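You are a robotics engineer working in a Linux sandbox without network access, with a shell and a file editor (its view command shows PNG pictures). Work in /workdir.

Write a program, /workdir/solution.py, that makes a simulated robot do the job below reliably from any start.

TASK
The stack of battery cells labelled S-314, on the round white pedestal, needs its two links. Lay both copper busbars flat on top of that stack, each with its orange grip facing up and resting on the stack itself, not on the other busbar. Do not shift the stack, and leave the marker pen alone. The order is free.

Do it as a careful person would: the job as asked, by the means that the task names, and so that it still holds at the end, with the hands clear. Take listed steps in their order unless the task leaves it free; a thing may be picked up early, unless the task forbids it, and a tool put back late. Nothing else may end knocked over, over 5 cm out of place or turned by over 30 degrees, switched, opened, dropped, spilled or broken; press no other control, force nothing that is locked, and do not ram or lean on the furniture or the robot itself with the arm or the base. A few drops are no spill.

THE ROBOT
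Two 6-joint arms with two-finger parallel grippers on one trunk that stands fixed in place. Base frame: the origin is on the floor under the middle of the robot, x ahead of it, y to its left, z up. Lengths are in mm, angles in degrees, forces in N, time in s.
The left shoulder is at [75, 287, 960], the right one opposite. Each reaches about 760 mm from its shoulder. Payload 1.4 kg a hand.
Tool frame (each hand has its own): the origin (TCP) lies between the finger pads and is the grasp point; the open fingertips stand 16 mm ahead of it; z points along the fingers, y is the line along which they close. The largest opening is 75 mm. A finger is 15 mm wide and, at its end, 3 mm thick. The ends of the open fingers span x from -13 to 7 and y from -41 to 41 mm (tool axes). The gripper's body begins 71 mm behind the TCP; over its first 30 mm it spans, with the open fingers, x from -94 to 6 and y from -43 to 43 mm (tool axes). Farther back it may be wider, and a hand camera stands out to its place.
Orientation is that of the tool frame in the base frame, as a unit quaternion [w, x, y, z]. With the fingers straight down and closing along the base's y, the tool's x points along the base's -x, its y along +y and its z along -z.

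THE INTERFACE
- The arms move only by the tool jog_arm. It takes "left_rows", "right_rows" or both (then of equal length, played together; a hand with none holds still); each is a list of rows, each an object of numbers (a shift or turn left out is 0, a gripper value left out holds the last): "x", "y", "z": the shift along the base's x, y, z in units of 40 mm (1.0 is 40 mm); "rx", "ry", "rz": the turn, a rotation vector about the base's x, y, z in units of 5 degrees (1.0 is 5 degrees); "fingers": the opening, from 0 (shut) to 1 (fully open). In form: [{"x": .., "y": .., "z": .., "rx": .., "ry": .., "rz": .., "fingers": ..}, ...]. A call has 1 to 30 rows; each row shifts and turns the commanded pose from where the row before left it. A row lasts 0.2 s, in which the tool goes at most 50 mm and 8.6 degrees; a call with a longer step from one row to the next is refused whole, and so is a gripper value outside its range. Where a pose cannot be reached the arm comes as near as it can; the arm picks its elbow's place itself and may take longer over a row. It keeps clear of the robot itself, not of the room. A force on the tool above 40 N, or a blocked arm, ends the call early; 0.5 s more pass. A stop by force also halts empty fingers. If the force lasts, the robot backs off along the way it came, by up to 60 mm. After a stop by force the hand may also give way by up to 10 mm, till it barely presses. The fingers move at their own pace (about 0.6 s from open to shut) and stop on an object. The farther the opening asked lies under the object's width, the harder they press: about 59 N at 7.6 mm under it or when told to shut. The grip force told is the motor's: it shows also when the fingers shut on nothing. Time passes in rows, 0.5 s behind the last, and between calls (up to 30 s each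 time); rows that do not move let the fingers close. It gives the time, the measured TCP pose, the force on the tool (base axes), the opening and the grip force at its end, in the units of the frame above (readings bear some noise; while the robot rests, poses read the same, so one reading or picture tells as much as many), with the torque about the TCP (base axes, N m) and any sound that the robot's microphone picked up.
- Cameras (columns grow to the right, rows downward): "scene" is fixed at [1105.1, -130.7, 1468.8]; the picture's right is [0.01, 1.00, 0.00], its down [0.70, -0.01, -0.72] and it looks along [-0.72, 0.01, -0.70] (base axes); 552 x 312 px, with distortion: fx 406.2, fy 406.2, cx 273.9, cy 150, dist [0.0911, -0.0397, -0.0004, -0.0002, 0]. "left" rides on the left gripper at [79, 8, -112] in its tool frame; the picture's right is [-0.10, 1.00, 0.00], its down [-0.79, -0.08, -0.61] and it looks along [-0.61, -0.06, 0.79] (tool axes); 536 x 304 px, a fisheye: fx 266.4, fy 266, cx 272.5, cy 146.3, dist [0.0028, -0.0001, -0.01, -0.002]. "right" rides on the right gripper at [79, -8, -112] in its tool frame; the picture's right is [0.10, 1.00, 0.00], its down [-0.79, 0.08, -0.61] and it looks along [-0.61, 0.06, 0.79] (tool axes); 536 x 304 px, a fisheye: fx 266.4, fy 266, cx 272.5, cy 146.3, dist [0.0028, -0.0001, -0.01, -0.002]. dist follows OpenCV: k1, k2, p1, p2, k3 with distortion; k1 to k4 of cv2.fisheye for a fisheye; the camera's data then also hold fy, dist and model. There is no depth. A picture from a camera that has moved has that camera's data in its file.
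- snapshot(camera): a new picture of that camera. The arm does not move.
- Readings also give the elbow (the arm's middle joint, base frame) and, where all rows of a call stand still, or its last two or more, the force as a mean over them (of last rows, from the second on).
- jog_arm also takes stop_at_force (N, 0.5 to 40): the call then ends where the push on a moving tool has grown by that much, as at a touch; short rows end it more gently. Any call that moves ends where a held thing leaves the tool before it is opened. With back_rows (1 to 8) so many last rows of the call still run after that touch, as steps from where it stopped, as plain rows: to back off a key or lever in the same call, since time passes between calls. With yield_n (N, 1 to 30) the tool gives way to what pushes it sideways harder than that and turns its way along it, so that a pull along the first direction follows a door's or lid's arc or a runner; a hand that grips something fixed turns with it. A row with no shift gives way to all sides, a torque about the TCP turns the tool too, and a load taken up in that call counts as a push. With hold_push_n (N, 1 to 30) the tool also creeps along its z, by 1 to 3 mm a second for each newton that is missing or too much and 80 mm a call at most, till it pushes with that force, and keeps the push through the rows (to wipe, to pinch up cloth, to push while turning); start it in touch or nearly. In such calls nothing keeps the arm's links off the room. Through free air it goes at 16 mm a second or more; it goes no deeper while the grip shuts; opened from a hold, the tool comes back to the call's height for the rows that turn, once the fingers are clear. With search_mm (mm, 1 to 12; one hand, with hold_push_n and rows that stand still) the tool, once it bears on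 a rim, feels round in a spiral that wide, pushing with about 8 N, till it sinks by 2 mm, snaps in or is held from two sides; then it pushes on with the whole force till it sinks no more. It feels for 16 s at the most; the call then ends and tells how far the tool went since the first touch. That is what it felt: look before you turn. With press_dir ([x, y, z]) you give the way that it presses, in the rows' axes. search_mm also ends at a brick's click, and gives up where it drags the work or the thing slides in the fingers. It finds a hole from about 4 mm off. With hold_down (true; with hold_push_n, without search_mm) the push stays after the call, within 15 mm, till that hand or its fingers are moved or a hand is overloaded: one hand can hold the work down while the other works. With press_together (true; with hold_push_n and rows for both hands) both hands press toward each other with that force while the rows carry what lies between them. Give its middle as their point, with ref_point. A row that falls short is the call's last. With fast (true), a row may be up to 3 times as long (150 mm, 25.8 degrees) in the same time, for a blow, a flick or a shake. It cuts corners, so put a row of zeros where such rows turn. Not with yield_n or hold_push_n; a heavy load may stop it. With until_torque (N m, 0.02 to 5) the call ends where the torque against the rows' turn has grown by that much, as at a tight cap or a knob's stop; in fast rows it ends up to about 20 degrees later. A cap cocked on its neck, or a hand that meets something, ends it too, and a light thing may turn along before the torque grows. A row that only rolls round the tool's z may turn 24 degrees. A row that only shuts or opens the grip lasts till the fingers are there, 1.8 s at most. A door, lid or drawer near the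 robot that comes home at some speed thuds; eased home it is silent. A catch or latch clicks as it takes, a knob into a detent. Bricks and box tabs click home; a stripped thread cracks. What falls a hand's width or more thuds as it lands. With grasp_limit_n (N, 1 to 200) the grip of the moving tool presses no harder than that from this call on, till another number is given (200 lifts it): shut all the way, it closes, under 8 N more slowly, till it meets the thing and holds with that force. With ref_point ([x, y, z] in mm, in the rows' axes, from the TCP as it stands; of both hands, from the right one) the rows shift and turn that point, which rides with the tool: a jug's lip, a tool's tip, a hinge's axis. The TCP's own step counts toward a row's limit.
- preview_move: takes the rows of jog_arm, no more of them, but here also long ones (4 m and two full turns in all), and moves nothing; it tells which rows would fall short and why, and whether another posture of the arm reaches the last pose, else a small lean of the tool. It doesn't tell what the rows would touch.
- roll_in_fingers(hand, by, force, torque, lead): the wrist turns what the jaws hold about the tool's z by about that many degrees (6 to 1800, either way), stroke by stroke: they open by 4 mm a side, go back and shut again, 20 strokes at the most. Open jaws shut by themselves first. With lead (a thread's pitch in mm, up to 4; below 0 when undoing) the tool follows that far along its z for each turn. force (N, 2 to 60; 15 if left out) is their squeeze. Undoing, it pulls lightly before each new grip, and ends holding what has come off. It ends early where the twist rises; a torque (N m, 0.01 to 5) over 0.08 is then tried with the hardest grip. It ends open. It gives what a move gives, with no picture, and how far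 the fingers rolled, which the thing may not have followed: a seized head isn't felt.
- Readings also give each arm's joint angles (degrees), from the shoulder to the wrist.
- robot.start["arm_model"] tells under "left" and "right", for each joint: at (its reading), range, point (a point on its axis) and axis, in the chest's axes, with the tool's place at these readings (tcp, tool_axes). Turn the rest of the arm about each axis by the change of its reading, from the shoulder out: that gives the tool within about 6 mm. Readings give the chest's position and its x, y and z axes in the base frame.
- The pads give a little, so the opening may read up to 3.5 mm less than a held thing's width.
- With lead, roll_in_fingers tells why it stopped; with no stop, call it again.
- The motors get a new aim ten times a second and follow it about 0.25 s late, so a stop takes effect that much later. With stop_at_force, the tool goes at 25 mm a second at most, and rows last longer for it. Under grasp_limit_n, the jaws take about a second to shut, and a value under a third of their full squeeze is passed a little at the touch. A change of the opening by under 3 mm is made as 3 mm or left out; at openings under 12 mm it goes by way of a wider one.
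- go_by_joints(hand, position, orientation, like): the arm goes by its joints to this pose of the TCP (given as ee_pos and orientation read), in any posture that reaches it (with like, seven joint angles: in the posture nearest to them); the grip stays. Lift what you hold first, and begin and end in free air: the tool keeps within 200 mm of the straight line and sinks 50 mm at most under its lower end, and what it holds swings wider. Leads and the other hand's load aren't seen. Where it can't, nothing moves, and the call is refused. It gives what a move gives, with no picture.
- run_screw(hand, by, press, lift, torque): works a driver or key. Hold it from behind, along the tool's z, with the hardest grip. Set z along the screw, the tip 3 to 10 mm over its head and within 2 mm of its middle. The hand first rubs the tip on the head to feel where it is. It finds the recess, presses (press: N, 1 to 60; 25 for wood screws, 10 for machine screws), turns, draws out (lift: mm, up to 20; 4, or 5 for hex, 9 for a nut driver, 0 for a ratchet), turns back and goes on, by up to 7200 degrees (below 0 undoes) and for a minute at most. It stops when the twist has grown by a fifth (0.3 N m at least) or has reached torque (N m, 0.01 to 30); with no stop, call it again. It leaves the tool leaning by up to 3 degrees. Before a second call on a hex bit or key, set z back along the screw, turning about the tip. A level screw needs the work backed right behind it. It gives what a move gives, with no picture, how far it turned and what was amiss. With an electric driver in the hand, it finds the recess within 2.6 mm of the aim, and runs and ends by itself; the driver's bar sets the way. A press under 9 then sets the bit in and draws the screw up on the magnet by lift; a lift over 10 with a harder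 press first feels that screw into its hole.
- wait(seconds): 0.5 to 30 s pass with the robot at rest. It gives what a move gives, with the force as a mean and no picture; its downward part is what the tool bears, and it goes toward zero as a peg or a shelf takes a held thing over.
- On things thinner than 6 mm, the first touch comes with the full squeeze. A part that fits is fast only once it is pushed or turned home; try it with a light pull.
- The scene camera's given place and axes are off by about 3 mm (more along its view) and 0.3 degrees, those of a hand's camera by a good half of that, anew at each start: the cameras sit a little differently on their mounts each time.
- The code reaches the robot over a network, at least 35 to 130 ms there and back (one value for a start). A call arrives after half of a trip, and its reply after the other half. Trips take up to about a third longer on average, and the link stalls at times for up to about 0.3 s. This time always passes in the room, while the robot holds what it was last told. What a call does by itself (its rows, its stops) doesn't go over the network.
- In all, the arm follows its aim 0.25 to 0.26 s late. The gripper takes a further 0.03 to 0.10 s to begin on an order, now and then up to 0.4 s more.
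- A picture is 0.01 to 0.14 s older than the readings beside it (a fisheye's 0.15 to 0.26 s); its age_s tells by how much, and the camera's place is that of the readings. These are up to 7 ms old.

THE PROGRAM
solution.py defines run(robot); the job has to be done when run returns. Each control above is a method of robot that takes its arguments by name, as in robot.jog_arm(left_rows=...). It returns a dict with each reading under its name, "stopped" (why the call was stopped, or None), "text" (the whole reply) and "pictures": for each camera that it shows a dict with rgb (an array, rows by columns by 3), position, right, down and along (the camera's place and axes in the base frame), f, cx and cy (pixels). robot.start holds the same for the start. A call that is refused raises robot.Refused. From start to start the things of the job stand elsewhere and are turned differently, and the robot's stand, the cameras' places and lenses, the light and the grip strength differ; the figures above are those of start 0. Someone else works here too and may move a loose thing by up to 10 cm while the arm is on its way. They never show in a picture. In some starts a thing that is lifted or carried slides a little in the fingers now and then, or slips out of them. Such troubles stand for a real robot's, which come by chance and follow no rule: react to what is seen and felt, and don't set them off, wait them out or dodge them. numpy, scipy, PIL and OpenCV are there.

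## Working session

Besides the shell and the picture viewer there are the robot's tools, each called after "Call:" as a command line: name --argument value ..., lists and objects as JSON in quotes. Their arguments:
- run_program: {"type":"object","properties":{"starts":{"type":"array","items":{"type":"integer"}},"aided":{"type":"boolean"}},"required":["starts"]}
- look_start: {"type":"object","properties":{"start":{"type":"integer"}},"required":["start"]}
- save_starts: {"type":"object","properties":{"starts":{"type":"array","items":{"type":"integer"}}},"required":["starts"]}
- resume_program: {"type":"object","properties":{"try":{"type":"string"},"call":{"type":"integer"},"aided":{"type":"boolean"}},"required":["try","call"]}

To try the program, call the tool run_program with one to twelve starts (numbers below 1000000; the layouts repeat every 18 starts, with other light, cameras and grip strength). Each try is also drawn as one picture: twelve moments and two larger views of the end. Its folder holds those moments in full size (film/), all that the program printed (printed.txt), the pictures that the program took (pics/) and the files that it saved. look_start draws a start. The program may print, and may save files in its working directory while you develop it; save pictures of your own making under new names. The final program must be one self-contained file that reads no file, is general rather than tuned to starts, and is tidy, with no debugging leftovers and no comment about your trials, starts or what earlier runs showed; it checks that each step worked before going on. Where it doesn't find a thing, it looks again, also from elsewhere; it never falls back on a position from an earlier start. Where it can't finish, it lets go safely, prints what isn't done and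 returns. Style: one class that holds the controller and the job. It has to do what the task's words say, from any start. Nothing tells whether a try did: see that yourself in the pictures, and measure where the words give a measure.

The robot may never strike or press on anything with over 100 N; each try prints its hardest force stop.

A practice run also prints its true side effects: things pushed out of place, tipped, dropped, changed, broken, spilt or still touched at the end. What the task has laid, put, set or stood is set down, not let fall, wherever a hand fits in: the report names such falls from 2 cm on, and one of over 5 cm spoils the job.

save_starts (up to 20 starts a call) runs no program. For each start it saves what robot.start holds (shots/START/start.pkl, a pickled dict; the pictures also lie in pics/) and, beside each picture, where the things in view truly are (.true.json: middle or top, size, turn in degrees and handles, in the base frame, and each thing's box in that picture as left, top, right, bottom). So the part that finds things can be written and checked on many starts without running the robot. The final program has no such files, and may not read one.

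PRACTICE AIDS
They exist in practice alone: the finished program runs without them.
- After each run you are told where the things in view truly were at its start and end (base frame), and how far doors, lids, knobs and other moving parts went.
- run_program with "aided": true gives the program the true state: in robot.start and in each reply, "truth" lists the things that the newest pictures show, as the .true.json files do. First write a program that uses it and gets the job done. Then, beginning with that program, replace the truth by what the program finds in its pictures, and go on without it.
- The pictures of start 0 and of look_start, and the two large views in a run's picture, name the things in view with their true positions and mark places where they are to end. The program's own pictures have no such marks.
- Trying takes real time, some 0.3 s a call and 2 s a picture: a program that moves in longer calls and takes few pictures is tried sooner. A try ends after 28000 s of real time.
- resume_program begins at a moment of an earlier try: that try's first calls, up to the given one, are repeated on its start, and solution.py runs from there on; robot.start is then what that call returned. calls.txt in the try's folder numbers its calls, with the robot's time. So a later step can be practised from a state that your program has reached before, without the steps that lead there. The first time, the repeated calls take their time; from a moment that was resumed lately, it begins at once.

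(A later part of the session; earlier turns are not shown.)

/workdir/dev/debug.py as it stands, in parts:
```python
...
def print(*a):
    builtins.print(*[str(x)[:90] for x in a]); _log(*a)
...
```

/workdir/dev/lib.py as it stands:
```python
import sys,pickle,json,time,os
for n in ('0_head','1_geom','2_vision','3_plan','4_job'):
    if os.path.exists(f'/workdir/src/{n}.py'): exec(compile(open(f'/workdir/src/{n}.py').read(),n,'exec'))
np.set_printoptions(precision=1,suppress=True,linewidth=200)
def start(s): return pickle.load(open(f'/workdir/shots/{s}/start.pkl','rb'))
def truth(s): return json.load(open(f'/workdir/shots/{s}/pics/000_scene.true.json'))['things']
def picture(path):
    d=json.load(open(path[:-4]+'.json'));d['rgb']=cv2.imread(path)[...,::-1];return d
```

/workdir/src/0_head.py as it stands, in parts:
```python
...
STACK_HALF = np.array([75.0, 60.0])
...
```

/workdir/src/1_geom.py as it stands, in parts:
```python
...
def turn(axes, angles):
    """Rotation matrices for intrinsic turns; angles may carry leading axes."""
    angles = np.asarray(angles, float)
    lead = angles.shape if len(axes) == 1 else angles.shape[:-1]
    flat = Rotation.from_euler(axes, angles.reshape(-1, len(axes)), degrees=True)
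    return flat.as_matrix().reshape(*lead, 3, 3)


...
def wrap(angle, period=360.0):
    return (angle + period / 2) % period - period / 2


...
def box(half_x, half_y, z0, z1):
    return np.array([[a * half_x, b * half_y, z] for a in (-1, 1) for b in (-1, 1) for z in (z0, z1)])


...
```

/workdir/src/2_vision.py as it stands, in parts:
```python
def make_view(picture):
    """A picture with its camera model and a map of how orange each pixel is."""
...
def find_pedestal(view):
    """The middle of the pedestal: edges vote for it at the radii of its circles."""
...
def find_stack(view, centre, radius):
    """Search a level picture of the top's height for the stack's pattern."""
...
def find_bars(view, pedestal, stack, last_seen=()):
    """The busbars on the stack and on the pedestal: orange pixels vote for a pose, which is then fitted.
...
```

Call:
run_program --starts '[5026,5056,5049,5068,5064,5060,16,5003]' --aided true

```text
start 5026: the program ran to its end; ended at 45 s after 22 calls; force stops 0; side effects: none; picture: runs/044_start5026/film.png
truly, at the start (base frame, mm): copper busbar middle [655.0, -211.0, 777.0], turned -141.0 degrees; cell stack middle [808.0, -135.0, 818.0], turned 45.0 degrees; copper busbar middle [579.0, -5.0, 777.0], turned 84.0 degrees
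truly, at the end (base frame, mm): copper busbar middle [655.0, -211.0, 777.0], turned -141.0 degrees; cell stack middle [808.0, -135.0, 818.0], turned 45.0 degrees; copper busbar middle [579.0, -5.0, 777.0], turned 84.0 degrees

start 5056: the program ran to its end; ended at 47 s after 22 calls; force stops 0; side effects: none; picture: runs/044_start5056/film.png
truly, at the start (base frame, mm): copper busbar middle [500.0, -63.0, 777.0], turned -20.0 degrees; cell stack middle [716.0, 52.0, 818.0], turned -133.0 degrees; copper busbar middle [536.0, 144.0, 777.0], turned -16.0 degrees
truly, at the end (base frame, mm): copper busbar middle [500.0, -63.0, 777.0], turned -20.0 degrees; cell stack middle [716.0, 52.0, 818.0], turned -133.0 degrees; copper busbar middle [536.0, 144.0, 777.0], turned -16.0 degrees

start 5049: the program ran to its end; ended at 47 s after 22 calls; force stops 0; side effects: none; picture: runs/044_start5049/film.png
truly, at the start (base frame, mm): copper busbar middle [569.0, 57.0, 777.0], turned 53.0 degrees; cell stack middle [713.0, -107.0, 818.0], turned 65.0 degrees; copper busbar middle [549.0, 156.0, 777.0], turned -78.0 degrees
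truly, at the end (base frame, mm): copper busbar middle [569.0, 57.0, 777.0], turned 53.0 degrees; cell stack middle [713.0, -107.0, 818.0], turned 65.0 degrees; copper busbar middle [549.0, 156.0, 777.0], turned -78.0 degrees

start 5068: the program ran to its end; ended at 47 s after 22 calls; force stops 0; side effects: none; picture: runs/044_start5068/film.png
truly, at the start (base frame, mm): copper busbar middle [659.0, -18.0, 777.0], turned -165.0 degrees; cell stack middle [685.0, -225.0, 818.0], turned 37.0 degrees; copper busbar middle [579.0, 47.0, 777.0], turned -101.0 degrees
truly, at the end (base frame, mm): copper busbar middle [659.0, -18.0, 777.0], turned -165.0 degrees; cell stack middle [685.0, -225.0, 818.0], turned 37.0 degrees; copper busbar middle [579.0, 47.0, 777.0], turned -101.0 degrees

start 5064: the program ran to its end; ended at 45 s after 22 calls; force stops 0; side effects: none; picture: runs/044_start5064/film.png
truly, at the start (base frame, mm): copper busbar middle [472.0, -37.0, 777.0], turned -2.0 degrees; cell stack middle [692.0, -27.0, 818.0], turned 27.0 degrees; copper busbar middle [537.0, 59.0, 777.0], turned 85.0 degrees
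truly, at the end (base frame, mm): copper busbar middle [472.0, -37.0, 777.0], turned -2.0 degrees; cell stack middle [692.0, -27.0, 818.0], turned 27.0 degrees; copper busbar middle [537.0, 59.0, 777.0], turned 85.0 degrees

start 5060: the program ran to its end; ended at 48 s after 24 calls; force stops 0; side effects: none; picture: runs/044_start5060/film.png
truly, at the start (base frame, mm): copper busbar middle [483.0, -42.0, 777.0], turned 127.0 degrees; cell stack middle [692.0, -13.0, 818.0], turned 99.0 degrees; copper busbar middle [559.0, 112.0, 777.0], turned 170.0 degrees; marker pen middle [667.0, 181.0, 779.0], turned -135.0 degrees
truly, at the end (base frame, mm): copper busbar middle [483.0, -42.0, 777.0], turned 127.0 degrees; cell stack middle [692.0, -13.0, 818.0], turned 99.0 degrees; copper busbar middle [559.0, 112.0, 777.0], turned 170.0 degrees

start 16: the program ran to its end; ended at 50 s after 24 calls; force stops 0; side effects: none; picture: runs/044_start16/film.png
truly, at the start (base frame, mm): copper busbar middle [500.0, -63.0, 777.0], turned -20.0 degrees; cell stack middle [716.0, 52.0, 818.0], turned -133.0 degrees; copper busbar middle [536.0, 144.0, 777.0], turned -16.0 degrees
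truly, at the end (base frame, mm): copper busbar middle [500.0, -63.0, 777.0], turned -20.0 degrees; cell stack middle [716.0, 52.0, 818.0], turned -133.0 degrees; copper busbar middle [536.0, 144.0, 777.0], turned -16.0 degrees

start 5003: the program ran to its end; ended at 39 s after 18 calls; force stops 0; side effects: none; picture: runs/044_start5003/film.png
truly, at the start (base frame, mm): copper busbar middle [583.0, 76.0, 777.0], turned -32.0 degrees; cell stack middle [631.0, -97.0, 818.0], turned -180.0 degrees; copper busbar middle [433.0, 75.0, 777.0], turned 176.0 degrees; marker pen middle [660.0, 189.0, 779.0], turned -135.0 degrees
truly, at the end (base frame, mm): copper busbar middle [583.0, 76.0, 777.0], turned -32.0 degrees; cell stack middle [631.0, -97.0, 818.0], turned -180.0 degrees; copper busbar middle [433.0, 75.0, 777.0], turned 176.0 degrees
```

```bash
cd /workdir && for d in runs/040_*; do s=${d##*start}; echo "== $s layout $((s%18))"; grep -v "aligned\|survey stack" $d/log.txt | cut -c1-150 | paste -sd' ' | sed 's/hand /\nhand /g; s/  */ /g' | cut -c1-200; done
```

```text
bash: runs/040_: value too great for base (error token is "040_")
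```

```bash
cd /workdir && for d in runs/044_*; do s=${d##*start}; echo "== $s layout $((s%18))"; grep -v "aligned\|survey stack" $d/log.txt | cut -c1-150 | paste -sd' ' | sed 's/hand /\nhand /g; s/  */ /g' | cut -c1-170; done
```

```text
== 16 layout 16
survey cap [-52.1 92.1] yaw 178 half 115.0 scene None scene None 
hand None bars ['[11.2 -9.2 0. ] m0.10 s1.01 r0', '[ -1.1 -16.6 0. ] m0.14 s1.03 r0'] 
hand cap [-52.8 92. ] yaw 178 half 115.0 bars ['[19.7 4. 0. ] m0.08 s1.04 r0', '[6.6 4.4 0. ] m0.10 s1.00 r0'] 
hand cap [-88.1 49. ] yaw -177 half 70.0 bars ['[ -4.6 -18. 0. ] m0.14 s1.06 r0', '[-19.1 -32.6 0. ] m0.15 s1.09 r0'] 
hand None bars ['[ 26. -14. 0.] m0.20 s1.02 r0', '[18.5 -5.3 0. ] m0.05 s1.02 r0'] 
hand cap [-67.2 73.3] yaw -175 half 70.0 bars ['[ -5.4 -10.5 0. ] m0.07 s1.08 r0', '[ 6.8 -16. 0. ] m0.06 s1.01 r0'] 
hand None bars ['[26.7 1.5 0. ] m0.06 s1.02 r0', '[36.7 -2.8 0. ] m0.08 s1.08 r0']
== 5003 layout 17
survey cap [ -6.6 246.9] yaw -175 half 70.0 scene cap [ -6.6 246.9] yaw -175 half 70.0 scene cap [ -6.6 246.9] yaw -175 half 70.0 
hand None bars ['[-0.6 -7.8 0. ] m0.16 s1.04 r0'] 
hand cap [ -4.3 249.5] yaw -179 half 70.0 bars ['[-2.1 2.6 0. ] m0.50 s1.01 r0', '[ 2.8 -3.6 0. ] m0.14 s1.00 r0'] 
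hand cap [-14.9 252.5] yaw -179 half 70.0 bars ['[-7.7 -8.9 0. ] m0.16 s1.09 r0', '[-9.3 -0.1 0. ] m0.17 s1.07 r0'] 
hand None bars ['[ 8.2 -7.3 0. ] m0.08 s1.00 r0', '[ 3.7 -4.1 0. ] m0.12 s1.02 r0'] 
hand cap [ 14.5 244.7] yaw 179 half 70.0 bars ['[ 14.4 -10. 0. ] m0.08 s1.06 r0', '[ 8.8 -8.2 0. ] m0.04 s0.87 r0'] 
hand cap [ 5.4 254.3] yaw -180 half 70.0 bars ['[4.6 0.6 0. ] m0.11 s1.03 r0', '[2.6 3.3 0. ] m0.12 s0.82 r0']
== 5026 layout 4
survey cap [-14.9 115.2] yaw 173 half 115.0 scene None scene None 
hand cap [-14.5 115.5] yaw 172 half 115.0 bars ['[-5.5 -0.2 0. ] m0.09 s1.00 r0', '[-10.5 0.7 0. ] m0.11 s1.03 r0'] 
hand cap [-25.2 115. ] yaw 169 half 115.0 bars ['[-11.5 -3.1 0. ] m0.10 s1.03 r0', '[-18.7 1.9 0. ] m0.12 s1.10 r0'] 
hand None bars ['[2.8 4.3 0. ] m0.08 s1.05 r0', '[-0.2 0.4 0. ] m0.08 s1.00 r0'] 
hand None bars ['[-10.6 -4.2 0. ] m0.14 s1.00 r0'] 
hand cap [-49.9 130.8] yaw -179 half 115.0 bars ['[-22.3 3.2 0. ] m0.18 s1.03 r0', '[-17.2 12.7 0. ] m0.14 s1.01 r0'] 
hand None bars ['[ 3.9 -10.3 0. ] m0.12 s1.05 r0', '[ 17.3 -13.6 0. ] m0.11 s1.09 r0']
== 5049 layout 9
survey cap [ 16.7 288.3] yaw 180 half 70.0 scene None scene None 
hand cap [ 15.9 287.7] yaw -179 half 115.0 bars ['[-7.5 -5.9 0. ] m0.23 s1.01 r0', '[-11.5 -9. 0. ] m0.11 s1.02 r0'] 
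hand None bars ['[ 1. -12.4 0. ] m0.12 s1.00 r0'] 
hand None bars ['[-19.8 -23.7 0. ] m0.12 s1.10 r0', '[-16.9 -16.5 0. ] m0.15 s1.07 r0'] 
hand None bars ['[8.8 0.7 0. ] m0.08 s1.02 r0', '[ 6.4 -0.1 0. ] m0.08 s1.00 r0'] 
hand cap [ 60. 279.7] yaw 178 half 70.0 bars ['[ 12. -12.8 0. ] m0.07 s1.04 r0', '[ 14.6 -11. 0. ] m0.07 s1.08 r0'] 
hand cap [ 44.9 288.5] yaw 177 half 70.0 bars ['[ 2. -1.6 0. ] m0.07 s1.02 r0', '[-1.7 -1.1 0. ] m0.08 s1.04 r0']
== 5056 layout 16
survey cap [-64.3 66.2] yaw 178 half 115.0 scene None scene None 
hand None bars ['[ 9.7 -6.5 0. ] m0.09 s1.01 r0', '[ 1.5 -16.5 0. ] m0.15 s1.03 r0'] 
hand cap [-57.5 102.5] yaw -176 half 70.0 bars ['[15.4 13.5 0. ] m0.08 s1.04 r0', '[ 2.9 13.9 0. ] m0.10 s1.00 r0'] 
hand cap [-92.4 63. ] yaw -178 half 70.0 bars ['[-9.8 -7.3 0. ] m0.13 s1.06 r0', '[-23.3 -21.7 0. ] m0.14 s1.09 r0'] 
hand None bars ['[14.1 4.2 0. ] m0.13 s1.02 r0', '[20.1 -3.8 0. ] m0.26 s1.02 r0'] 
hand cap [-68.2 74.1] yaw 179 half 115.0 bars ['[-6.7 -9.2 0. ] m0.08 s1.08 r0', '[ 2.9 -15.2 0. ] m0.08 s1.01 r0'] 
hand None bars ['[22.8 9.3 0. ] m0.09 s1.02 r0', '[32.5 5.9 0. ] m0.11 s1.08 r0']
== 5060 layout 2
survey cap [-74.2 131. ] yaw -179 half 70.0 scene None scene None 
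hand None bars ['[-10.4 -20.3 0. ] m0.11 s1.02 r0'] 
hand cap [-73.9 130.1] yaw 180 half 70.0 bars ['[ -8.2 -23.3 0. ] m0.11 s1.04 r0', '[-12.7 -30.7 0. ] m0.16 s1.01 r0'] 
hand cap [-71.8 130.7] yaw 180 half 70.0 bars ['[ -9.3 -18.8 0. ] m0.12 s1.07 r0', '[-12.5 -28.2 0. ] m0.12 s1.09 r0'] 
hand cap [-68.2 156.8] yaw -173 half 70.0 bars ['[ 8.1 -21.7 0. ] m0.06 s1.02 r0', '[ -6.9 -14.8 0. ] m0.06 s1.01 r0'] 
hand cap [-94.5 158.7] yaw -174 half 70.0 bars ['[-12.1 -7.9 0. ] m0.07 s1.01 r0', '[-28.5 -8.9 0. ] m0.12 s1.07 r0'] 
hand cap [-50.4 150.5] yaw -172 half 70.0 bars ['[ 20.9 -37.6 0. ] m0.07 s1.09 r0', '[ 8.2 -23.6 0. ] m0.06 s1.03 r0']
== 5064 layout 6
survey cap [-80.2 67.7] yaw 180 half 70.0 scene None scene None 
hand cap [-80. 67.9] yaw -178 half 70.0 bars ['[-0.8 -6.4 0. ] m0.26 s1.01 r0', '[ 2.8 -5.9 0. ] m0.11 s1.02 r0'] 
hand None bars ['[ 9.3 14.3 0. ] m0.08 s1.03 r0', '[ 7.7 20.2 0. ] m0.15 s1.01 r0'] 
hand cap [-86.6 72.7] yaw 177 half 70.0 bars ['[-2.6 -5. 0. ] m0.12 s1.08 r0', '[-7.9 -3.6 0. ] m0.10 s1.08 r0'] 
hand cap [-83.1 69. ] yaw 156 half 70.0 bars ['[ 2.9 -19.3 0. ] m0.07 s1.02 r0', '[ -3.7 -12.9 0. ] m0.09 s1.00 r0'] 
hand cap [-85.1 66.1] yaw -175 half 70.0 bars ['[ 2.7 -20.2 0. ] m0.07 s1.01 r0', '[ -6.4 -13.6 0. ] m0.08 s1.04 r0'] 
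hand None bars ['[ 32.5 -17.4 0. ] m0.07 s1.04 r0', '[ 37.1 -27.2 0. ] m0.07 s1.09 r0']
== 5068 layout 10
survey cap [133.6 319.6] yaw 179 half 115.0 scene None scene None 
hand cap [133.1 319.6] yaw 179 half 115.0 bars ['[38.7 49.6 0. ] m0.11 s1.00 r0', '[28.9 38.8 0. ] m0.32 s1.01 r0'] 
hand None bars ['[16. -2.1 0. ] m0.10 s1.04 r0'] 
hand None bars ['[16.3 19.3 0. ] m0.10 s1.07 r0', '[26.8 28.6 0. ] m0.12 s1.04 r0'] 
hand cap [120.6 240.1] yaw 174 half 115.0 bars ['[ 36.7 -18. 0. ] m0.07 s1.00 r0', '[ 27. -15. 0.] m0.07 s1.00 r0'] 
hand cap [105.1 241.5] yaw -176 half 70.0 bars ['[ 25.8 -17.5 0. ] m0.07 s1.03 r0', '[ 15.9 -16.2 0. ] m0.07 s1.04 r0'] 
hand None bars ['[ 7.9 -5.1 0. ] m0.09 s1.03 r0', '[ 7.6 -6.8 0. ] m0.10 s1.04 r0']
```

```bash
cd /workdir && cat > dev/t14.py <<'E'
exec(open('/workdir/dev/lib.py').read())
import glob,copy
def unit(v): return v/np.linalg.norm(v,axis=-1,keepdims=True)
def al(view,ped,st,mode):
    view=copy.copy(view)
    for it in range(2 if mode else 1):
        s=find_stack(view,st.p,90)
        if s is None: return view
        c=box(*STACK_HALF,0,0)[::2]
        seen=s.p+c@turn('Z',st.yaw+wrap(s.yaw-st.yaw,180)).T; known=st.p+c@turn('Z',st.yaw).T
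        if mode==0:
            view.axes=view.axes@Rotation.from_rotvec(np.cross(unit(s.p-view.position),unit(st.p-view.position))).as_matrix().T;continue
        if mode==2:
            p=find_pedestal(view)
            if p is not None and np.linalg.norm(p-ped)<80: seen=np.vstack([seen,p]);known=np.vstack([known,ped])
        view.axes=view.axes@Rotation.align_vectors(unit(known-view.position),unit(seen-view.position))[0].as_matrix().T
    return view
E={0:[],1:[],2:[],3:[]}
for d in sorted(glob.glob('/workdir/runs/044_*'))[int(sys.argv[1])::2]:
    pics=sorted(glob.glob(d+'/pics/*.png'))
    v=make_view(picture([p for p in pics if 'scene' in p][1])); ped=find_pedestal(v); st=find_stack(v,ped,330); bars=find_bars(v,ped,st)
    for p in [p for p in pics if 'scene' not in p and '/000' not in p][-6:]:
        hv=make_view(picture(p)); o=''
        for m in (0,1,2,3):
            a=al(hv,ped,st,m) if m<3 else hv
            e=[min(np.linalg.norm(b.p-k.p) for k in bars) for b in find_bars(a,ped,st)]; E[m]+=e; o+=f' | {np.array(e)}'.ljust(16)
        print(p.split('/')[3],p[-13:],find_stack(hv,st.p,90) is not None,o,flush=True)
print({m:np.percentile(E[m],[50,90]) for m in E})
E
(python3 dev/t14.py 0 > /tmp/a0.txt 2>&1 & python3 dev/t14.py 1 > /tmp/a1.txt 2>&1; wait); cat /tmp/a0.txt /tmp/a1.txt | cut -c1-160
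```

```text
044_start16 014_right.png True  | [14.4 16.6]   | [5.7 6.7]     | [6.3 4.6]     | [ 8.1 14.6]  
044_start16 017_right.png False  | [20.1  7.9]   | [20.1  7.9]   | [20.1  7.9]   | [20.1  7.9]  
044_start16 019_right.png False  | [18.5 37.8]   | [18.5 37.8]   | [18.5 37.8]   | [18.5 37.8]  
044_start16 /023_left.png False  | [29.5 19.3]   | [29.5 19.3]   | [29.5 19.3]   | [29.5 19.3]  
044_start16 /026_left.png True  | [11.8 17.4]   | [1.1 2.3]     | [1.3 2.2]     | [10.3 26.8]  
044_start16 /028_left.png False  | [26.7 36.9]   | [26.7 36.9]   | [26.7 36.9]   | [26.7 36.9]  
044_start5026 012_right.png False  | [ 5.5 10.6]   | [ 5.5 10.6]   | [ 5.5 10.6]   | [ 5.5 10.6]  
044_start5026 015_right.png False  | [11.9 18.8]   | [11.9 18.8]   | [11.9 18.8]   | [11.9 18.8]  
044_start5026 017_right.png True  | [5.2 0.5]     | [3.6 3.4]     | [0.4 1.7]     | [1.  4.3]    
044_start5026 /021_left.png False  | [11.4]        | [11.4]        | [11.4]        | [11.4]       
044_start5026 /024_left.png False  | [22.5 21.4]   | [22.5 21.4]   | [22.5 21.4]   | [22.5 21.4]  
044_start5026 /026_left.png False  | [11.1 22. ]   | [11.1 22. ]   | [11.1 22. ]   | [11.1 22. ]  
044_start5056 012_right.png True  | [11.7 16.6]   | [5.6 6.3]     | [6.8 8.8]     | [ 5.  12.1]  
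044_start5056 015_right.png False  | [20.4 14.2]   | [20.4 14.2]   | [20.4 14.2]   | [20.4 14.2]  
044_start5056 017_right.png False  | [12.2 31.9]   | [12.2 31.9]   | [12.2 31.9]   | [12.2 31.9]  
044_start5056 /021_left.png False  | [14.7 20.5]   | [14.7 20.5]   | [14.7 20.5]   | [14.7 20.5]  
044_start5056 /024_left.png True  | [11.4 15.5]   | [1.5 5.7]     | [13.6 21.9]   | [ 7.1 18.8]  
044_start5056 /026_left.png False  | [24.6 33. ]   | [24.6 33. ]   | [24.6 33. ]   | [24.6 33. ]  
044_start5064 012_right.png True  | [6.5 6.4]     | [2.  1.2]     | [1.2 1.8]     | [ 7.2 10.5]  
044_start5064 015_right.png False  | [17.  21.6]   | [17.  21.6]   | [17.  21.6]   | [17.  21.6]  
044_start5064 017_right.png False  | [5.6 8.7]     | [5.6 8.7]     | [5.6 8.7]     | [5.6 8.7]    
044_start5064 /021_left.png True  | [19.5 13.4]   | [3.4 3.3]     | [4.3 3.9]     | [33.4 22.4]  
044_start5064 /024_left.png False  | [20.4 15. ]   | [20.4 15. ]   | [20.4 15. ]   | [20.4 15. ]  
044_start5064 /026_left.png False  | [36.9 46. ]   | [36.9 46. ]   | [36.9 46. ]   | [36.9 46. ]  
{0: array([16.6, 32.3]), 1: array([14.2, 32.3]), 2: array([14.7, 32.3]), 3: array([18.5, 33.2])}
044_start5003 007_right.png True  | [7.8]         | [6.6]         | [4.1]         | [4.7]        
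044_start5003 010_right.png True  | [3.4 4.6]     | [5.7 5.3]     | [5.  4.8]     | [24.5 12.5]  
044_start5003 013_right.png False  | [11.8  9.3]   | [11.8  9.3]   | [11.8  9.3]   | [11.8  9.3]  
044_start5003 /017_left.png False  | [11.   5.5]   | [11.   5.5]   | [11.   5.5]   | [11.   5.5]  
044_start5003 /019_left.png False  | [17.5 12. ]   | [17.5 12. ]   | [17.5 12. ]   | [17.5 12. ]  
044_start5003 /022_left.png True  | [4.7 4.2]     | [2.8 1.9]     | [0.7 0.4]     | [3.7 4.7]    
044_start5049 012_right.png False  | [ 9.6 14.7]   | [ 9.6 14.7]   | [ 9.6 14.7]   | [ 9.6 14.7]  
044_start5049 015_right.png True  | [12.5]        | [10.3]        | [9.7]         | [0.3]        
044_start5049 018_right.png False  | [30.8 23.7]   | [30.8 23.7]   | [30.8 23.7]   | [30.8 23.7]  
044_start5049 /022_left.png True  | [8.8 6.3]     | [6.6 4.9]     | [5.9 4.8]     | [11.3 10.3]  
044_start5049 /024_left.png False  | [17.5 18.3]   | [17.5 18.3]   | [17.5 18.3]   | [17.5 18.3]  
044_start5049 /027_left.png False  | [2.6 2. ]     | [2.6 2. ]     | [2.6 2. ]     | [2.6 2. ]    
044_start5060 014_right.png False  | [22.8]        | [22.8]        | [22.8]        | [22.8]       
044_start5060 017_right.png False  | [24.7 33.2]   | [24.7 33.2]   | [24.7 33.2]   | [24.7 33.2]  
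044_start5060 019_right.png False  | [20.9 30.9]   | [20.9 30.9]   | [20.9 30.9]   | [20.9 30.9]  
044_start5060 /023_left.png True  | [23.1 16.2]   | [5.5 6.1]     | [6.1 6.7]     | [22.3 20.3]  
044_start5060 /026_left.png False  | [14.4 29.8]   | [14.4 29.8]   | [14.4 29.8]   | [14.4 29.8]  
044_start5060 /028_left.png False  | [43.  24.9]   | [43.  24.9]   | [43.  24.9]   | [43.  24.9]  
044_start5068 012_right.png False  | [62.9 48.4]   | [62.9 48.4]   | [62.9 48.4]   | [62.9 48.4]  
044_start5068 015_right.png True  | [16.1]        | [8.9]         | [6.7]         | [72.6]       
044_start5068 018_right.png False  | [25.3 39.1]   | [25.3 39.1]   | [25.3 39.1]   | [25.3 39.1]  
044_start5068 /022_left.png False  | [40.9 30.9]   | [40.9 30.9]   | [40.9 30.9]   | [40.9 30.9]  
044_start5068 /024_left.png False  | [31.2 22.7]   | [31.2 22.7]   | [31.2 22.7]   | [31.2 22.7]  
044_start5068 /027_left.png True  | [ 9.4 10.2]   | [7.6 7.8]     | [9.3 8.5]     | [45.6 36.4]  
{0: array([16.9, 37.4]), 1: array([14.5, 37.4]), 2: array([14.5, 37.4]), 3: array([21.6, 42.4])}
```

```bash
cd /workdir && ls && wc -l src/*.py && cat dev/build.sh && cat src/0_head.py src/1_geom.py
```

```text
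dev
m0.png
m1.png
m2.png
ov.png
pics
runs
shots
solution.py
src
src_v1
src_v2
src_v3
src_v4
src_v5
src_v6
start0
   56 src/0_head.py
   94 src/1_geom.py
  408 src/2_vision.py
  274 src/3_plan.py
  524 src/4_job.py
 1356 total
#!/bin/bash
cd /workdir; cat src/0_head.py src/1_geom.py src/2_vision.py src/3_plan.py src/4_job.py > solution.py
[ "$1" = debug ] && cat dev/debug.py >> solution.py
python3 -c "import ast;ast.parse(open('solution.py').read())" && wc -l solution.py
"""Lay both copper busbars flat, grip up, on the cell stack on the pedestal.

The scene camera finds the pedestal, the stack, the busbars and the pen, and
checks each laying; the hand cameras guide each grasp.  The stack can stand at
the very end of the arms' reach, so the hand works leaning forward and holds a
busbar by the ends of its grip.  A busbar that the laying arm cannot take that
way is first set down on the pedestal where it can.  One that has slipped and
come to lie on its side or its back is turned grip up again.

Lengths are in mm and angles in degrees.  A busbar's pose is that of the middle
of its footprint, with x along it and z up; its roll about x is 0 for grip up.
"""
from types import SimpleNamespace as Record

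import cv2
import numpy as np
from scipy.spatial.transform import Rotation

HANDS = ("left", "right")
UP = np.array([0.0, 0.0, 1.0])

# The work.
PEDESTAL_Z = 770.0
PEDESTAL_RINGS = (187.0, 265.0, 358.0)      # steel ring inside, outside, rim
PEDESTAL_RADIUS = PEDESTAL_RINGS[2]
STACK_HALF = np.array([75.0, 60.0])
CELL_Z, TERMINAL_Z = 861.0, 866.0           # a raised row of terminals runs across each end of the top
STACK_Z = (CELL_Z + TERMINAL_Z) / 2
TERMINAL_ROW = (44.5, 66.5)                 # from the stack's middle
BAR_HALF = np.array([45.0, 12.5])
GRIP_HALF = np.array([22.0, 12.5])
BAR_HEIGHT = 14.0
TAB_HEIGHT = 2.5                            # also that of the centre of mass
ROLLS = (0, 90, -90, 180)                   # the ways in which a busbar can lie
PEN_HEIGHT, PEN_CAP_AREA = 20.0, 800.0
HOUSING = Record(offset=np.array([-190.0, 390.0, 0.0]), yaw=17.0, half=(215.0, 85.0), top=960.0)    # by the pedestal

# The arms.  Joints: swing, shoulder, elbow, wrist pitch, wrist yaw, roll.
FOOT = {"left": np.array([60.0, 300.0, 960.0]), "right": np.array([60.0, -300.0, 960.0])}
SHOULDER_OUT, UPPER_ARM, FOREARM, FOREARM_KINK, WRIST_LINK = 20.0, 264.0, 252.24, 13.76, 74.0
WRIST_TO_TCP = np.array([44.0, 0.0, 166.3])
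JOINT_LOW = np.array([-120.0, -60.0, 2.0, -85.0, -80.0, -112.0])
JOINT_HIGH = np.array([120.0, 115.0, 165.0, 86.0, 80.0, 112.0])
LONGEST_STRETCH = 509.0                     # shoulder to wrist, the elbow still a little bent
FINGERS_DOWN = np.diag([-1.0, 1.0, -1.0])
FINGERTIP = np.array([7.0, 0.0, 16.0])      # its lower corner, in the tool frame
FULL_OPENING, EMPTY_WIDTH = 75.0, 1.0
PEDESTAL_TILT = 49.0                        # leaning farther, the camera would touch the pedestal
LOOKING_TILT = 55.0                         # leaning farther, the camera looks over what lies before the fingers
LAYING_TILTS = (66.0, 70.0, 74.0, 78.0, 82.0)
OVERTURN = 112.0                            # tipped this far onto its end, an upturned busbar falls grip up
OPENING = {True: 70.0, False: 56.0}         # for a grasp by the grip's ends, or by its sides
CRUISE_Z = 1000.0                           # an empty hand travels above everything
HEADROOM = 35.0                             # a loaded one this far above what it passes
CROWDED = 90.0                              # at this cost of the second slot, the first busbar is laid anew
MOST_STEPS = 40


def changed(record, **values):
    return Record(**{**vars(record), **values})


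def turn(axes, angles):
    """Rotation matrices for intrinsic turns; angles may carry leading axes."""
    angles = np.asarray(angles, float)
    lead = angles.shape if len(axes) == 1 else angles.shape[:-1]
    flat = Rotation.from_euler(axes, angles.reshape(-1, len(axes)), degrees=True)
    return flat.as_matrix().reshape(*lead, 3, 3)


def rotation_vector(R):
    return Rotation.from_matrix(R).as_rotvec(degrees=True)


def from_rotation_vector(v):
    return Rotation.from_rotvec(v, degrees=True).as_matrix()


def lean(heading, tilt):
    """Tool axes with the fingers leaning by tilt from straight down toward heading."""
    return turn("ZY", np.stack(np.broadcast_arrays(heading, -np.asarray(tilt)), -1)) @ FINGERS_DOWN


def tilt_of(R):
    return np.degrees(np.arccos(np.clip(-R[2, 2], -1, 1)))


def bearing(v):
    return np.degrees(np.arctan2(v[..., 1], v[..., 0]))


def direction(angle):
    a = np.radians(angle)
    return np.stack([np.cos(a), np.sin(a), 0 * a], -1)


def wrap(angle, period=360.0):
    return (angle + period / 2) % period - period / 2


def lack(value, wanted):
    """The square of what a value lacks."""
    return np.maximum(wanted - value, 0) ** 2


def box(half_x, half_y, z0, z1):
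    return np.array([[a * half_x, b * half_y, z] for a in (-1, 1) for b in (-1, 1) for z in (z0, z1)])


def carried(points, p, R):
    """Where points that ride with the poses p, R are."""
    return p[..., None, :] + points @ np.swapaxes(R, -1, -2)


def box_distance(points, centre, yaw, half, top):
    """Signed distance of points from an upright box that reaches up to top."""
    d, e = points - centre, direction(yaw)
    u = np.abs(d[..., 0] * e[..., 0] + d[..., 1] * e[..., 1]) - half[0]
    v = np.abs(d[..., 1] * e[..., 0] - d[..., 0] * e[..., 1]) - half[1]
    w = points[..., 2] - top
    outside = np.sqrt(np.maximum(u, 0) ** 2 + np.maximum(v, 0) ** 2 + np.maximum(w, 0) ** 2)
    return outside + np.minimum(np.maximum(np.maximum(u, v), w), 0)


def inverse_kinematics(hand, p, R):
    """Joint angles for tool poses, and the shoulder-to-wrist stretch they need."""
    wrist = p - R @ WRIST_TO_TCP - FOOT[hand]
    swing = bearing(wrist)
    Q = turn("Z", -swing) @ R @ FINGERS_DOWN
    pitch = np.arctan2(-Q[..., 0, 2], Q[..., 2, 2])
    yaw = np.arcsin(np.clip(-Q[..., 1, 2], -1, 1))
    roll = np.arctan2(Q[..., 1, 0], Q[..., 1, 1])
    out = np.hypot(wrist[..., 0], wrist[..., 1]) - SHOULDER_OUT - WRIST_LINK * np.sin(pitch)
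    up = wrist[..., 2] + WRIST_LINK * np.cos(pitch)
    stretch = np.hypot(out, up)
    span = np.clip(stretch, 100.0, LONGEST_STRETCH)
    bend = np.arccos((span ** 2 - UPPER_ARM ** 2 - FOREARM ** 2) / (2 * UPPER_ARM * FOREARM))
    shoulder = np.arctan2(out, up) - np.arctan2(FOREARM * np.sin(bend), UPPER_ARM + FOREARM * np.cos(bend))
    shoulder, elbow, pitch = np.degrees(shoulder), np.degrees(bend) + FOREARM_KINK, np.degrees(pitch)
    joints = [swing, shoulder, elbow, 180 - pitch - shoulder - elbow, np.degrees(yaw), np.degrees(roll)]
    return np.stack(joints, -1), stretch


def forward_kinematics(hand, q):
    pitch = 180 - q[1] - q[2] - q[3]
    a = np.radians([q[1], q[1] + q[2] - FOREARM_KINK, 180 - pitch])
    links = np.array([UPPER_ARM, FOREARM, WRIST_LINK])
    wrist = FOOT[hand] + (SHOULDER_OUT + links @ np.sin(a)) * direction(q[0]) + (links @ np.cos(a)) * UP
    R = turn("Z", q[0]) @ turn("YXZ", [-pitch, q[4], q[5]]) @ FINGERS_DOWN
    return wrist + R @ WRIST_TO_TCP, R
```

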